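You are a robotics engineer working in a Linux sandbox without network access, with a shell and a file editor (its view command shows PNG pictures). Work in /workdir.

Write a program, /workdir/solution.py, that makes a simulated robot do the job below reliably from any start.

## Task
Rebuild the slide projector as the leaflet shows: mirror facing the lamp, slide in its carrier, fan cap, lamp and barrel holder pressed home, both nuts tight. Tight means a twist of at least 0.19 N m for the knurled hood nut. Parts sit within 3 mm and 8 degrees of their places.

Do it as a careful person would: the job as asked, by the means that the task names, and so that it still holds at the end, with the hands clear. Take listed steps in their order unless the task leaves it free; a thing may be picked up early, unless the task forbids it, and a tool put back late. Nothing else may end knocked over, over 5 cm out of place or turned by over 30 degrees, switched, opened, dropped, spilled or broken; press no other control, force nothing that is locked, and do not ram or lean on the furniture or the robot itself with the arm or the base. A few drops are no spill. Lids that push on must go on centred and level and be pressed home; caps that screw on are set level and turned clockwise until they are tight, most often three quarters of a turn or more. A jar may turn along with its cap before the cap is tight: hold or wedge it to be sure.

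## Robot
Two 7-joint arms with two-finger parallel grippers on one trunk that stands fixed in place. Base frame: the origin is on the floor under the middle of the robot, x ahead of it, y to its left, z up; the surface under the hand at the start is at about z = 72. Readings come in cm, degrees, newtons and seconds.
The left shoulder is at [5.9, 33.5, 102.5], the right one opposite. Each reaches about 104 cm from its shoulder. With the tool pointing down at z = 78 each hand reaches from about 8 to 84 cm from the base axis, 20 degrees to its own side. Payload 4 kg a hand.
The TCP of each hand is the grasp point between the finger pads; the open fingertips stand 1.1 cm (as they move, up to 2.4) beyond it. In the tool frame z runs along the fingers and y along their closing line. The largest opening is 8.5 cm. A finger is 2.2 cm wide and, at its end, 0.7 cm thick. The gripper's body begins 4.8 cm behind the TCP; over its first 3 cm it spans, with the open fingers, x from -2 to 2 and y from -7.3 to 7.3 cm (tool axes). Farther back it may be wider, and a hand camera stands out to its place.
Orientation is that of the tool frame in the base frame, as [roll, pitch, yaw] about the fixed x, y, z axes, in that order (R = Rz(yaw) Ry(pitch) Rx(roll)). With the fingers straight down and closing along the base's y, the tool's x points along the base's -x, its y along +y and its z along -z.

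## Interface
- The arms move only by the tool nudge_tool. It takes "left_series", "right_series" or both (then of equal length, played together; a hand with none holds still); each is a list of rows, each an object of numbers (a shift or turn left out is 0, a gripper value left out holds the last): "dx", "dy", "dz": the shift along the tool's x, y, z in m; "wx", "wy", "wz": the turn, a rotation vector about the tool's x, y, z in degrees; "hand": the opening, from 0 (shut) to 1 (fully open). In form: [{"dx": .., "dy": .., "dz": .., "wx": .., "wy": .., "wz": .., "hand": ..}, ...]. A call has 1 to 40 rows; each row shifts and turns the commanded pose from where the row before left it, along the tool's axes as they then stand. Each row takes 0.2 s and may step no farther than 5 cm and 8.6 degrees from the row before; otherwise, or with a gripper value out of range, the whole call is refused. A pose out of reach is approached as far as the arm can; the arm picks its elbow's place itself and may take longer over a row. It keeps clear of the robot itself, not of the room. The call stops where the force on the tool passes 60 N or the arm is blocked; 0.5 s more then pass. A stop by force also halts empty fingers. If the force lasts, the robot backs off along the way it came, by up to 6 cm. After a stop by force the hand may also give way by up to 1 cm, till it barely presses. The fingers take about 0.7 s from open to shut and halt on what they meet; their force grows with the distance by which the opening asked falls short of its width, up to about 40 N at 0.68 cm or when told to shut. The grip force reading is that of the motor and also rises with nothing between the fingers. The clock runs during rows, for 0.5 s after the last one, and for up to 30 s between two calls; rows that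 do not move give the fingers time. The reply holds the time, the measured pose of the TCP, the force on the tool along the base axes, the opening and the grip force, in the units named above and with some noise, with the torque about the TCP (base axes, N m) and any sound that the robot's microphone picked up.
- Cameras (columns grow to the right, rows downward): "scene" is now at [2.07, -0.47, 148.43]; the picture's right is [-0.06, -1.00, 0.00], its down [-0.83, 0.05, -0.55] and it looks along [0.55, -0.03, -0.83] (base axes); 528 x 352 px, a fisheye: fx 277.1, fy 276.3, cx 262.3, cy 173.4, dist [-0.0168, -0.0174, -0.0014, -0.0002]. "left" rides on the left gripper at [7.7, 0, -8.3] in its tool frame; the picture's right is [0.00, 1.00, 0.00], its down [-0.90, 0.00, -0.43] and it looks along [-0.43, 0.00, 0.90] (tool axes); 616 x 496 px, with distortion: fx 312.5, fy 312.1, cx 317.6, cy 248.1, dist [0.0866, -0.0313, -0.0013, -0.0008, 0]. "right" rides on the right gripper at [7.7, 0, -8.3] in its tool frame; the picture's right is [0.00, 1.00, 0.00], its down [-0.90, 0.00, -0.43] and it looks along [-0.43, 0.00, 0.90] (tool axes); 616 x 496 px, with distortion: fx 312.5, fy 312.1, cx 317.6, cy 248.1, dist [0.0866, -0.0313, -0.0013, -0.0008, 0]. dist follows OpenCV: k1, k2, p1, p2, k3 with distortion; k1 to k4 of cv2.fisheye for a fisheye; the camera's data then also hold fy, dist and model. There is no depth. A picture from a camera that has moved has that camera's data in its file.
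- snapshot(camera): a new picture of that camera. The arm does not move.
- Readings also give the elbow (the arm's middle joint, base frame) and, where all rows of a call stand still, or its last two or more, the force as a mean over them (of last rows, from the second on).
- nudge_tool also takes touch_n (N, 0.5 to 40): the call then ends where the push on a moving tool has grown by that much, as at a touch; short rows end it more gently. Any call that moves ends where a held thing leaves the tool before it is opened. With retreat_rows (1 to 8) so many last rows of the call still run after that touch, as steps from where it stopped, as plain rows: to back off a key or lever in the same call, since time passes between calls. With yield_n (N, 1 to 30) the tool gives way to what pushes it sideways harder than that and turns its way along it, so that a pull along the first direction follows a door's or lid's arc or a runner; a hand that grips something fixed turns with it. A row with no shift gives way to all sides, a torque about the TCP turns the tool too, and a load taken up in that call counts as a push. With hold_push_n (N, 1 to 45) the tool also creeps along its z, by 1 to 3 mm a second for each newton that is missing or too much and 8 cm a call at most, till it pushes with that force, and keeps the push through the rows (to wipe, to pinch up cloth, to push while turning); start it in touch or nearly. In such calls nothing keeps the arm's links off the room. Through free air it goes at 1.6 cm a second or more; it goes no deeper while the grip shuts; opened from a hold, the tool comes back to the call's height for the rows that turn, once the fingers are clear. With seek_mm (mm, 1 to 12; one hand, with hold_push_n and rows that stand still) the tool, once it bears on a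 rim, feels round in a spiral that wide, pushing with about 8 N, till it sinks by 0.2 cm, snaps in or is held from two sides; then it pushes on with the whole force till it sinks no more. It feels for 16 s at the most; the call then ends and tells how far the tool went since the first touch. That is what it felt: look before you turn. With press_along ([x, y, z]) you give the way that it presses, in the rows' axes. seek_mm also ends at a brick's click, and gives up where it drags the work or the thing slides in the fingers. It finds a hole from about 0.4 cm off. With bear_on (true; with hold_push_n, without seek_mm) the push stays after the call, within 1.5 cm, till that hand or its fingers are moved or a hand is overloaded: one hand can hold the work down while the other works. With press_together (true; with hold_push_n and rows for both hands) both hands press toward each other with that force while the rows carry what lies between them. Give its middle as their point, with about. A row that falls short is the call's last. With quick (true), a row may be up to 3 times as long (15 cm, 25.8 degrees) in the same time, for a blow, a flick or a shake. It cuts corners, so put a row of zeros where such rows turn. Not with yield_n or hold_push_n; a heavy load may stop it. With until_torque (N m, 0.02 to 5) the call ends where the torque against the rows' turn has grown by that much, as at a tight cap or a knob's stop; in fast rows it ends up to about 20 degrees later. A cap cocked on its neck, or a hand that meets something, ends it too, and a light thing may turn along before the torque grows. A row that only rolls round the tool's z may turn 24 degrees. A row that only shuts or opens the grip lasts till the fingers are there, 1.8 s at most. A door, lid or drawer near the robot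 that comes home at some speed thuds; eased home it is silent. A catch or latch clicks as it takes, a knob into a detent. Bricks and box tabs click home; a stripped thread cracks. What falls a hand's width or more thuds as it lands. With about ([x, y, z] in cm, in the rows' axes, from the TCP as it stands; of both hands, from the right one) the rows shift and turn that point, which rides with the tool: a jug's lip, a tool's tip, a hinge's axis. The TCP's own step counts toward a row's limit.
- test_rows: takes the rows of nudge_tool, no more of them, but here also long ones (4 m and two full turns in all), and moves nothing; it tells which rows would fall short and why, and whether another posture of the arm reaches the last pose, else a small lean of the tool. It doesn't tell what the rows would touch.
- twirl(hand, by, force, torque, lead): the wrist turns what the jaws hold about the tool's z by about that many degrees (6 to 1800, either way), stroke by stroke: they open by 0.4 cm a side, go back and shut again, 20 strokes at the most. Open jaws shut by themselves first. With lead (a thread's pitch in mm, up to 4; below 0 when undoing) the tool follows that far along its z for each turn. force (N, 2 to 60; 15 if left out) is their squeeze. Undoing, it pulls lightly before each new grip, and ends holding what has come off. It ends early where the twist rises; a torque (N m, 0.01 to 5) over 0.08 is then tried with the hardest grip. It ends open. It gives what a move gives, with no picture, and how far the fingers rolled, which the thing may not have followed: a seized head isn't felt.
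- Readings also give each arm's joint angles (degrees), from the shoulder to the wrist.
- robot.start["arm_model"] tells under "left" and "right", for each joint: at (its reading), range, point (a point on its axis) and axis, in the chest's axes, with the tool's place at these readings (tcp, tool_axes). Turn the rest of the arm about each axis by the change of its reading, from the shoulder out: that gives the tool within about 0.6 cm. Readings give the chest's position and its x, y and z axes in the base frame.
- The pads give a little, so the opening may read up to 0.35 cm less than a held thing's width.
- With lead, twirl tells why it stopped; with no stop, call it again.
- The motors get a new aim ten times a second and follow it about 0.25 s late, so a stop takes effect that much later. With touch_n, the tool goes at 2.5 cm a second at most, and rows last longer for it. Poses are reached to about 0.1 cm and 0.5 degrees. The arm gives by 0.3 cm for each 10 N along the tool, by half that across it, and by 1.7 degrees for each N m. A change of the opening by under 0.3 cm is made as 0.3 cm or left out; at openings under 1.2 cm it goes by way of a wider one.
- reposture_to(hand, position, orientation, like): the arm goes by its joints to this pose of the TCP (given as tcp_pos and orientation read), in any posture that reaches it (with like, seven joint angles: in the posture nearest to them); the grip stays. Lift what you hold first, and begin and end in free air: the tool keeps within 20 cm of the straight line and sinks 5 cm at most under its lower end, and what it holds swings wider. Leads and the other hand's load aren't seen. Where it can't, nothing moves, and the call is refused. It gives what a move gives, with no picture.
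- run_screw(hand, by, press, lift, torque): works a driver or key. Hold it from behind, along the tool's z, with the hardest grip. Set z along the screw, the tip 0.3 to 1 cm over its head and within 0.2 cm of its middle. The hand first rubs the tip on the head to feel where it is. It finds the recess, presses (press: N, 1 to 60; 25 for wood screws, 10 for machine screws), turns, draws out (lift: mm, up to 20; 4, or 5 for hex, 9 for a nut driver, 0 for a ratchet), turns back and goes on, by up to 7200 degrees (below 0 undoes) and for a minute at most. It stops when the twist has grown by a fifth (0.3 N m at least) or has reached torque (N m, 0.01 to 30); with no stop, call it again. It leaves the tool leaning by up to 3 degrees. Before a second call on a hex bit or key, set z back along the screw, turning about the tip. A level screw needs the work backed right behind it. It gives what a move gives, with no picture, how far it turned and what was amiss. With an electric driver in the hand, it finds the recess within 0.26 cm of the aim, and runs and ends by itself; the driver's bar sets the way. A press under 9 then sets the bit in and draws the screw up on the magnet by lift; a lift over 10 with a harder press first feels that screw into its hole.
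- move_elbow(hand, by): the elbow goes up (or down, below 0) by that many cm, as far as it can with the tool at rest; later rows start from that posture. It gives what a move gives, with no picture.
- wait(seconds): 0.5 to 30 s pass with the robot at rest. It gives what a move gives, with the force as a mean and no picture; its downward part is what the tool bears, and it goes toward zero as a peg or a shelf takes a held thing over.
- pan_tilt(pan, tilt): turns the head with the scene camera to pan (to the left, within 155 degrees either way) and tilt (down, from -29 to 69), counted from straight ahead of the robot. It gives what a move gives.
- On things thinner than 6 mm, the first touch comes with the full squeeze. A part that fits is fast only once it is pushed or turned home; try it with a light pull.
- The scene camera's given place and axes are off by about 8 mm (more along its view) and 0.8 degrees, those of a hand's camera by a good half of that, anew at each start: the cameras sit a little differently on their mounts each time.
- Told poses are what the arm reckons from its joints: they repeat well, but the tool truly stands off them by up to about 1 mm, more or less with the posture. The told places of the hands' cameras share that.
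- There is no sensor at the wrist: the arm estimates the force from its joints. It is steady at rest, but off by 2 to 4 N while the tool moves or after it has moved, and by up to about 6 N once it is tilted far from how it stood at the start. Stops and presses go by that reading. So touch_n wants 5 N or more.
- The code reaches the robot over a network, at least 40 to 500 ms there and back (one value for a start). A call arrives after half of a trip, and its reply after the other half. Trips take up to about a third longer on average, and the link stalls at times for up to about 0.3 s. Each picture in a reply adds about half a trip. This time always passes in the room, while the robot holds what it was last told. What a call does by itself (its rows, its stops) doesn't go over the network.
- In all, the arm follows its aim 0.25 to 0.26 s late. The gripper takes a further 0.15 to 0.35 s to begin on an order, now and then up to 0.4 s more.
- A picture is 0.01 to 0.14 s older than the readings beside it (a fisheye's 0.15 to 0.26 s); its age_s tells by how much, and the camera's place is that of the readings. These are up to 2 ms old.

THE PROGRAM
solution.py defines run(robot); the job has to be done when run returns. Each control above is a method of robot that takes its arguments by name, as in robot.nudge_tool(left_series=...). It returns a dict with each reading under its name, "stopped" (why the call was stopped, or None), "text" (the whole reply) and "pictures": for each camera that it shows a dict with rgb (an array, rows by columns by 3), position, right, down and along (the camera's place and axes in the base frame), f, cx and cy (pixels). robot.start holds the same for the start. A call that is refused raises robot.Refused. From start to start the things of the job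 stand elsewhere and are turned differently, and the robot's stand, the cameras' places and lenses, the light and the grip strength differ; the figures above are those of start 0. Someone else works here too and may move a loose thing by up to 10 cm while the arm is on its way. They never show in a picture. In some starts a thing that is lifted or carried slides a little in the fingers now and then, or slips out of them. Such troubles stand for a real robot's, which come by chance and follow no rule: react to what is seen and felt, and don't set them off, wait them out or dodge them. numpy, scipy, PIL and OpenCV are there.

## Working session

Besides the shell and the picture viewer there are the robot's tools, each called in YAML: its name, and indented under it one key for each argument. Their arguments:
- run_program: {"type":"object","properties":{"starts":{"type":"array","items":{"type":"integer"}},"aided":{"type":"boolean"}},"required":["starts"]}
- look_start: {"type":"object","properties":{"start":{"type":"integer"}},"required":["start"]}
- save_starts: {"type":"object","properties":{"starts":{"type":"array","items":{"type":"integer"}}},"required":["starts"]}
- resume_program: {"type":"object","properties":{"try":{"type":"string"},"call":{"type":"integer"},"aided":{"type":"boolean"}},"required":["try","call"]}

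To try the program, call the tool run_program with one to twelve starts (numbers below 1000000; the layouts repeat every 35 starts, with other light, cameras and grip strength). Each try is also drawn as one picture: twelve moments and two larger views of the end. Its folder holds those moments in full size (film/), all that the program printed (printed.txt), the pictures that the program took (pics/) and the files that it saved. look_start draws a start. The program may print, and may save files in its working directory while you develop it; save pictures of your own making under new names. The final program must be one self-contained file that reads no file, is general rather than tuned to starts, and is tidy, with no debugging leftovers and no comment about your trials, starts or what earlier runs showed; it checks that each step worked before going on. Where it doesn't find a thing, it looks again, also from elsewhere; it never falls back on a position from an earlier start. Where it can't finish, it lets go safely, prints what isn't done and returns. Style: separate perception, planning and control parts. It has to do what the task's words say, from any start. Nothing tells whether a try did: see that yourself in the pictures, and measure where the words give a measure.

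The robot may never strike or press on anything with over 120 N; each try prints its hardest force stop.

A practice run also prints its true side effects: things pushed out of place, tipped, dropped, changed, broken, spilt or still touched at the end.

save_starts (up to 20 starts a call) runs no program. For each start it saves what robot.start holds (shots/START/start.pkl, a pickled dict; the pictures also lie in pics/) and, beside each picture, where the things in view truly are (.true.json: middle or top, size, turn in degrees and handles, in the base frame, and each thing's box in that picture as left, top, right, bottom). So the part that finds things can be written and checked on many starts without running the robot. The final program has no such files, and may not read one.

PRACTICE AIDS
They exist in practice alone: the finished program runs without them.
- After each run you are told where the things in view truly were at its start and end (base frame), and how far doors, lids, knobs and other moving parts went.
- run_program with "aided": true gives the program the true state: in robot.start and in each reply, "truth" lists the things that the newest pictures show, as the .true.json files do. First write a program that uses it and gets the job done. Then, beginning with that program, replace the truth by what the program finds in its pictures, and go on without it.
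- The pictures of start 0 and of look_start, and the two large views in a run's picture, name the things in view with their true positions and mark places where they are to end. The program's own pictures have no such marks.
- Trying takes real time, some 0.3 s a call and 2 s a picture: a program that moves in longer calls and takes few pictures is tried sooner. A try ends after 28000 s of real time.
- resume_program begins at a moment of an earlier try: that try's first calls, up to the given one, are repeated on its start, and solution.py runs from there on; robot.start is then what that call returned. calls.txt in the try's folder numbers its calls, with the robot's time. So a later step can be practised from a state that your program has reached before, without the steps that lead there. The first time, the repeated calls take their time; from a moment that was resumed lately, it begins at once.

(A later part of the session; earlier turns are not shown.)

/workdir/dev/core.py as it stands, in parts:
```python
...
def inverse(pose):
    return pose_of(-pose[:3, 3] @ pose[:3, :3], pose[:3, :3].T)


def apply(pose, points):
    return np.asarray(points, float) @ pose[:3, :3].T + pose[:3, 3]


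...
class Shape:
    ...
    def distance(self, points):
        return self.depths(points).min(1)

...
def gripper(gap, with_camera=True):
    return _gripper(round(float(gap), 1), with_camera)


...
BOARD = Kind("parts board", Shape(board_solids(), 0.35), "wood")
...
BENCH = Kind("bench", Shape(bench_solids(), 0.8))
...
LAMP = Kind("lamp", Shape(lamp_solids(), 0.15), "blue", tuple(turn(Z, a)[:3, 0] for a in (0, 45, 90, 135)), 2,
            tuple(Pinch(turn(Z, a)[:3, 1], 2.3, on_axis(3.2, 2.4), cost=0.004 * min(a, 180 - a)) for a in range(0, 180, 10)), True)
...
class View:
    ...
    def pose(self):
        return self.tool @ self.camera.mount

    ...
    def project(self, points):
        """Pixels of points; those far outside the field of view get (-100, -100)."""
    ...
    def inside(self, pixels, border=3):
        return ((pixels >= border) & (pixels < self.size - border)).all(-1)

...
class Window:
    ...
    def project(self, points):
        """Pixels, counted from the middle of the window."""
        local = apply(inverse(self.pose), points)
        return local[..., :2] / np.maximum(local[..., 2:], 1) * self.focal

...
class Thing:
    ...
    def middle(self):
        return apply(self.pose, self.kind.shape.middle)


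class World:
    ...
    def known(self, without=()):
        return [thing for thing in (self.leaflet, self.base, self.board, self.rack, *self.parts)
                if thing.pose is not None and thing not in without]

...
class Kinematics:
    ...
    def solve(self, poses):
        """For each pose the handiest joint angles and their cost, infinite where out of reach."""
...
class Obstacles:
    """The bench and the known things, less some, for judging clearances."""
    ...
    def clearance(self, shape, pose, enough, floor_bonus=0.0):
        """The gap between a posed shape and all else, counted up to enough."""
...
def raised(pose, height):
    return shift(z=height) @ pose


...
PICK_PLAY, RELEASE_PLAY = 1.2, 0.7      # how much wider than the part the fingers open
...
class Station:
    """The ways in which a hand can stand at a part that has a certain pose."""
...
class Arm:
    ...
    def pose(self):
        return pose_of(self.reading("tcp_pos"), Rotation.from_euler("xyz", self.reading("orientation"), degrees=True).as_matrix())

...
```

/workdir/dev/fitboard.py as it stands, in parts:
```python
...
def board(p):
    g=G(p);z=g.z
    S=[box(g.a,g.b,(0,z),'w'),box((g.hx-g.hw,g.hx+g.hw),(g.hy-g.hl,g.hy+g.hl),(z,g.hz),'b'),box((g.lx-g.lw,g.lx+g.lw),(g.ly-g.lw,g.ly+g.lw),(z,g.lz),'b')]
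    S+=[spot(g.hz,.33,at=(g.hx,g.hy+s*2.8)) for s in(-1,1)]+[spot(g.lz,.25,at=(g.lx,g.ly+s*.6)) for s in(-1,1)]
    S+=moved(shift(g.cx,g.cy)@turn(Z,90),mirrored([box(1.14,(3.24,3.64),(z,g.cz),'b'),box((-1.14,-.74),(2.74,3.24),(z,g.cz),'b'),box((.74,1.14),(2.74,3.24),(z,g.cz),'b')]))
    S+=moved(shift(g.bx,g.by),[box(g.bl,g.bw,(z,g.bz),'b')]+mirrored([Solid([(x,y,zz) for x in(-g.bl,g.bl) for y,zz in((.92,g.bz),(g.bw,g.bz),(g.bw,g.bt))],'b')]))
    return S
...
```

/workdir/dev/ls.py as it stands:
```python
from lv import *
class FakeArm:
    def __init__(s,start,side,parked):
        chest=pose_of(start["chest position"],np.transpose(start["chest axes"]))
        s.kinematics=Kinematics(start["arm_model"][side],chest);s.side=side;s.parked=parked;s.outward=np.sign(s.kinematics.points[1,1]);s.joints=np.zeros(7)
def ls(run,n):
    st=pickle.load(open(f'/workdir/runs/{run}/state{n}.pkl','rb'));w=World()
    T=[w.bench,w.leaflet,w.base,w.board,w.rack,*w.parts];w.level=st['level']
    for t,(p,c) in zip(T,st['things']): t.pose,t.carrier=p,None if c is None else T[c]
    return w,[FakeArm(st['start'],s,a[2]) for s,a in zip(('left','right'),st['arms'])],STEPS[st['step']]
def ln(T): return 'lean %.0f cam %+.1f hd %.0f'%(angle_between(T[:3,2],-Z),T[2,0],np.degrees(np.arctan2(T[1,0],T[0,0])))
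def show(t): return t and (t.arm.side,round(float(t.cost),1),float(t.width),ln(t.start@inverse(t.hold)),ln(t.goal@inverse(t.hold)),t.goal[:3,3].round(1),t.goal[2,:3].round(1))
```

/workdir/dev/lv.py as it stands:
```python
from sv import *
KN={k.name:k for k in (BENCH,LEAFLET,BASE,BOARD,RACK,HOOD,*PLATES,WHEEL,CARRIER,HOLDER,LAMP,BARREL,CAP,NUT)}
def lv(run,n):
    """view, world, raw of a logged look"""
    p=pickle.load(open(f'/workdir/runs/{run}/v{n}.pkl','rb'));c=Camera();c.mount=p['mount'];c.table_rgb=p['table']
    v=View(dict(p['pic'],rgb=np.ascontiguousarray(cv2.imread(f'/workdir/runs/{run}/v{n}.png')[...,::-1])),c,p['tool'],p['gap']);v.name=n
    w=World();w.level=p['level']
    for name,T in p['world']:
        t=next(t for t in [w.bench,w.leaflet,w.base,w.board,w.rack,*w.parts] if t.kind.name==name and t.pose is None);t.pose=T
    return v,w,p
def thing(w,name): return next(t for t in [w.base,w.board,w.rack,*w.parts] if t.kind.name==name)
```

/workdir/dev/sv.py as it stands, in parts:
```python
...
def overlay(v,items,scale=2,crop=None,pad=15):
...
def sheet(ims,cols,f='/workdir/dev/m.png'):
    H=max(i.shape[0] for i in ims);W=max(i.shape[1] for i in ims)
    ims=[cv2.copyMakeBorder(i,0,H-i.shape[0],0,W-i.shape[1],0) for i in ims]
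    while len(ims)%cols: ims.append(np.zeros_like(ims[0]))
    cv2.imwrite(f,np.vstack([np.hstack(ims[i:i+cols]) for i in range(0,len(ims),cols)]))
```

```bash
cd /workdir/dev && cat > t1.py <<'E'
from ls import *
w,arms,step=ls('021_start1',141);part=thing(w,'lamp');kind=part.kind;ob=Obstacles(w,[part])
src=Station(kind,part.pose,ob,PICK_PLAY)
print(part.pose.round(2))
g,m=np.nonzero(np.isfinite(src.costs));tools=src.tools[g,m]
j,c=arms[1].kinematics.solve(tools);j2,c2=arms[1].kinematics.solve(raised(tools,8))
print(len(g),np.isfinite(c).sum(),np.isfinite(c2).sum())
ok=np.flatnonzero(np.isfinite(c+c2))
for k in ok[np.argsort((c+src.costs[g,m])[ok])][:12]:
    print(ln(tools[k]),tools[k][:3,3].round(1),'%.1f %.1f'%(c[k],src.costs[g[k],m[k]]),[round(ob.clearance(gripper(3.5),raised(tools[k],h),2,.3),2) for h in (0,3,6)],BENCH.shape.distance(apply(inverse(w.bench.pose),apply(tools[k],gripper(3.5).corners))).min().round(2))
for t in w.known(): print(t.kind.name,t.middle.round(1),end='; ')
v,w2,p=lv('021_start1',140);v1=lv('021_start1',137)[0]
sheet([overlay(x,[(LAMP.shape,part.pose),(BOARD.shape,w.board.pose)],scale=1) for x in (v,v1)],2)
E
python3 t1.py
```

```text
[[  0.02  -1.    -0.09  81.23]
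 [  0.    -0.09   1.   -29.57]
 [ -1.    -0.02  -0.    73.16]
 [  0.     0.     0.     1.  ]]
296 36 36
lean 11 cam -0.0 hd 95 [ 80.5 -25.8  75. ] 0.2 1.0 [np.float64(-0.25), np.float64(0.8), 2] 7.14
lean 11 cam -0.0 hd 95 [ 80.6 -26.4  75. ] 0.2 1.0 [np.float64(-0.25), np.float64(0.68), 2] 6.81
lean 11 cam -0.0 hd 95 [ 80.6 -26.6  75. ] 0.2 1.0 [np.float64(-0.25), np.float64(0.75), 2] 6.63
lean 11 cam -0.0 hd 95 [ 80.6 -27.   75. ] 0.2 1.0 [np.float64(-0.25), np.float64(0.75), 2] 6.19
lean 11 cam -0.0 hd 95 [ 80.7 -27.2  75. ] 0.2 1.0 [np.float64(-0.25), np.float64(0.68), 2] 6.01
lean 11 cam -0.0 hd 95 [ 80.7 -27.8  75. ] 0.2 1.0 [np.float64(-0.09), np.float64(0.82), 2] 5.65
lean 11 cam +0.0 hd -85 [ 80.7 -27.8  75. ] 0.3 1.0 [np.float64(-0.09), np.float64(0.82), 2] 4.46
lean 11 cam +0.0 hd -85 [ 80.7 -27.2  75. ] 0.3 1.0 [np.float64(-0.25), np.float64(0.68), 2] 5.08
lean 11 cam +0.0 hd -85 [ 80.6 -27.   75. ] 0.3 1.0 [np.float64(-0.25), np.float64(0.75), 2] 5.26
lean 11 cam +0.0 hd -85 [ 80.6 -26.6  75. ] 0.3 1.0 [np.float64(-0.25), np.float64(0.75), 2] 5.7
lean 11 cam +0.0 hd -85 [ 80.6 -26.4  75. ] 0.3 1.0 [np.float64(-0.25), np.float64(0.68), 2] 5.88
lean 11 cam +0.0 hd -85 [ 80.5 -25.8  75. ] 0.3 1.0 [np.float64(-0.25), np.float64(0.8), 2] 6.5
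leaflet [91.5  1.4 85.2]; projector base [59.3  6.8 78.1]; parts board [ 66.9 -21.   73.3]; lens rack [56.7 34.2 73.2]; hood [79.2 35.  76.9]; green heat filter [59.3 39.8 75.6]; brass-framed lens [54.  28.6 75.7]; mirror [58.  37.  75.6]; slide [56.7 34.2 75.7]; steel-framed lens [55.4 31.4 75.7]; fan wheel [59.5 16.8 77.4]; slide carrier [ 48.3 -24.1  74.3]; barrel holder [67.7 -6.7 72.6]; lamp [ 81.  -27.3  73.2]; lens barrel [ 66.2 -17.3  75.2]; fan cap [59.5 16.8 79.2]; hood nut [34.1 -8.7 72.7]; hood nut [ 79.5 -32.4  72.8]; 
```

View /workdir/dev/m.png

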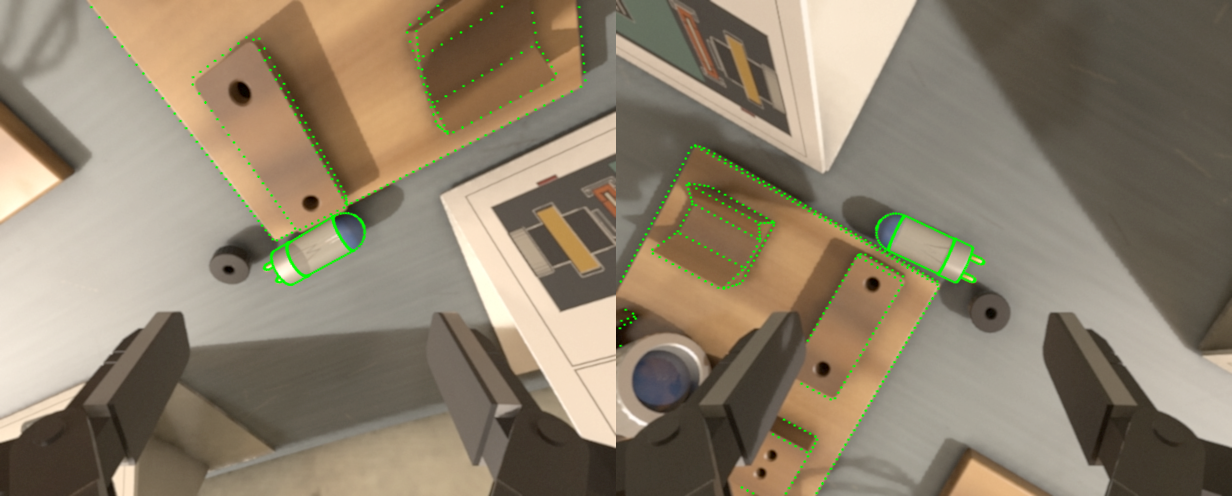

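```bash
cd /workdir/dev && grep -h "top over base" ../runs/021*/log.txt | awk '{printf "%s ",$NF}'; echo; for s in 1 2 6 8; do awk '/\] == /{s=$4 " " $5} /part in base frame|hold_push_n|heard/{ if(s~/cap|lamp|holder/) print s ":" $0}' ../runs/021_start$s/log.txt | sed 's/  */ /g;s/miss None//;s/gap.*mean force=\[[^]]*\]//' | cut -c1-130 | head -$([ $s = 6 ] && echo 14 || echo 6); done; grep -A1 twirl ../runs/021_start8/log.txt | sed 's/  */ /g' | cut -c1-420
```

```text
7.84 7.86 7.86 9.89 7.90 9.93 9.31 
fan cap:[115 224] part in base frame [ -10. -0.01 6.7 0.09 0.01 -120.04]
fan cap:[116 227] l nudge_ 12 {'hold_push_n': 25} d [-0.03 0.05 -0.11]  F [-8.6 3.5 24.9]  heard=snap
fan cap:[117 228] part in base frame [ -10.05 -0.04 6.59 -0.07 0.05 -119.94]
fan cap:[124 241] l nudge_ 12 {'hold_push_n': 33} d [ 0.05 -0.03 -0.05]  F [-11.3 4.9 32.7] 
fan cap:[105 194] part in base frame [-10.01 -0.04 7.18 -0.1 -0.18 -60.12]
fan cap:[106 197] r nudge_ 12 {'hold_push_n': 14} d [-0.08 -0.07 -0.72]  F [-6.3 -6.2 14.2]  heard=snap
fan cap:[106 197] part in base frame [ -9.94 -0.13 6.46 -0.15 -0.27 -60.12]
fan cap:[107 200] r nudge_ 12 {'hold_push_n': 25} d [ 0.02 0.01 -0.04]  F [-10.2 -9.1 25.6] 
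fan cap:[108 201] part in base frame [ -9.95 -0.1 6.42 -0.04 -0.09 -60.12]
fan cap:[115 213] r nudge_ 12 {'hold_push_n': 33} d [ 0.04 0.03 -0.03]  F [-10.6 -7.8 33.8] 
fan cap:[104 201] part in base frame [-10.02 -0.06 7.12 0.29 -0.01 -59.97]
fan cap:[105 204] r nudge_ 12 {'hold_push_n': 14} d [-0.02 0. -0.68]  F [-5.6 -3.1 13.2]  heard=snap
fan cap:[105 204] part in base frame [-10.02 -0.08 6.44 0.29 -0.01 -60.07]
fan cap:[106 207] r nudge_ 12 {'hold_push_n': 25} d [ 0.21 0.09 -0.56]  F [-6.5 -2.3 24.4] 
fan cap:[107 208] part in base frame [-10.12 0.15 5.86 0.41 0.4 -60.17]
fan cap:[114 220] r nudge_ 12 {'hold_push_n': 33} d [ 0.02 0.02 -0.03]  F [-10.5 -7. 32.6] 
lamp real:[152 284] part in base frame [ -3.4 0.03 5.17 -0.05 -0.25 -179.96]
lamp real:[153 287] r nudge_ 12 {'hold_push_n': 14} d [-0.03 -0.02 -0.32]  F [-1.3 -2.6 13.8] 
lamp real:[153 287] part in base frame [ -3.4 -0. 4.86 -0.53 -0.23 -179.93]
lamp real:[154 290] r nudge_ 12 {'hold_push_n': 25} d [ 0.04 0.05 -0.58]  F [-7. -4.2 24.4]  heard=snap
lamp real:[155 290] part in base frame [ -3.48 0.03 4.29 -1.32 -0.28 -179.7 ]
lamp real:[164 307] r nudge_ 12 {'hold_push_n': 33} d [0.4 0.1 0.05]  F [-4.3 -1.7 33.1] 
fan cap:[105 203] part in base frame [ -9.99 -0. 7.22 0.03 -0.16 -59.92]
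fan cap:[106 206] r nudge_ 12 {'hold_push_n': 14} d [-0.06 0. -0.68]  F [-5.4 -3.7 13.8]  heard=snap
fan cap:[106 206] part in base frame [-10. -0.06 6.54 0.08 -0.07 -59.92]
fan cap:[107 209] r nudge_ 12 {'hold_push_n': 25} d [ 0.32 0.19 -1.59]  F [-5. -4.9 25.9] 
fan cap:[108 209] part in base frame [-10.2 0.29 4.94 0.4 0.47 -60.02]
fan cap:[115 222] r nudge_ 12 {'hold_push_n': 33} d [ 0.04 0.05 -0.04]  F [-9.4 -9. 33.6] 
[447 865] r twirl 0 {'by': 1080, 'force': 15, 'torque': 0.28, 'lead': 1.0} d [-0.05 -0.03 -0.38] miss None F [-0.7 -0.7 0. ] gap 3.56 fingers rolled=890.0 strokes=6
[447 865] TEXT ['fingers rolled: 890.0', 'strokes: 6']
[448 936] r twirl 0 {'by': 1080, 'force': 15, 'torque': 0.28, 'lead': 1.0} d [-0.02 -0.06 -0.2 ] miss None F [-0.5 -1.1 1.8] gap 3.56 fingers rolled=900.0 strokes=6
[448 936] TEXT ['fingers rolled: 900.0', 'strokes: 6']
[449 985] r twirl 0 {'by': 1080, 'force': 15, 'torque': 0.28, 'lead': 1.0} d [ 0.02 0.07 -0.18] miss None F [-0.6 0. 0.4] gap 3.56 the twist at the wrist rose to the torque asked for fingers rolled=399.0 strokes=5
[449 985] TEXT ['fingers rolled: 399.0', 'strokes: 5', 'stopped: the twist at the wrist rose to the torque asked for']
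[450 993] r twirl 0 {'by': 60, 'force': 15, 'torque': 0.45, 'lead': 1.0} d [ 0.03 -0.02 0. ] miss None F [ 0.2 -0.1 0.9] gap 3.56 fingers rolled=60.0 strokes=1
[450 993] TEXT ['fingers rolled: 60.0', 'strokes: 1']
--
[491 1126] r twirl 0 {'by': 1080, 'force': 15, 'torque': 0.28, 'lead': 1.0} d [-0.01 -0.03 -0.33] miss None F [ 0. -1.5 0.6] gap 3.56 fingers rolled=910.0 strokes=6
[491 1126] TEXT ['fingers rolled: 910.0', 'strokes: 6']
[492 1198] r twirl 0 {'by': 1080, 'force': 15, 'torque': 0.28, 'lead': 1.0} d [ 0.08 0.07 -0.38] miss None F [-0.3 -1.4 1.6] gap 3.51 fingers rolled=900.0 strokes=6
[492 1198] TEXT ['fingers rolled: 900.0', 'strokes: 6']
[493 1238] r twirl 0 {'by': 1080, 'force': 15, 'torque': 0.28, 'lead': 1.0} d [-0.02 0.01 -0.28] miss None F [-0.7 -1.1 0.1] gap 3.51 it turns too hard, or the strokes slip, at about 0.26 N m fingers rolled=320.0 strokes=4
[493 1238] TEXT ['fingers rolled: 320.0', 'strokes: 4', 'stopped: it turns too hard, or the strokes slip, at about 0.26 N m']
[494 1252] r twirl 0 {'by': 60, 'force': 15, 'torque': 0.45, 'lead': 1.0} d [ 0.01 -0.05 -0.06] miss None F [ 0.4 -0.8 1.4] gap 3.56 fingers rolled=60.0 strokes=2
[494 1252] TEXT ['fingers rolled: 60.0', 'strokes: 2']
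```

```bash
cd /workdir/dev && cat > t1.py <<'E'
from lv import *
ims=[]
run='021_start9'
for f in sorted(glob.glob(f'/workdir/runs/{run}/v*.pkl')):
    n=int(f.split('/v')[-1][:-4]);v,w,p=lv(run,n)
    for t in p['truth']:
        if t['name']=='fan cap' and v.inside(v.project(np.array(t['centre'])),20):
            d=np.linalg.norm(v.eye-t['centre']);q=v.project(np.array(t['centre']));h=int(700/d)
            ims.append((d,cv2.resize(cv2.getRectSubPix(np.ascontiguousarray(v.rgb[...,::-1]),(2*h,2*h),tuple(map(float,q))),(200,200),interpolation=cv2.INTER_CUBIC)))
ims.sort(key=lambda e:e[0]);print([round(e[0]) for e in ims]);sheet([e[1] for e in ims[:5]],5)
E
python3 t1.py
```

```text
[38, 38, 45, 45, 52, 55, 59]
```

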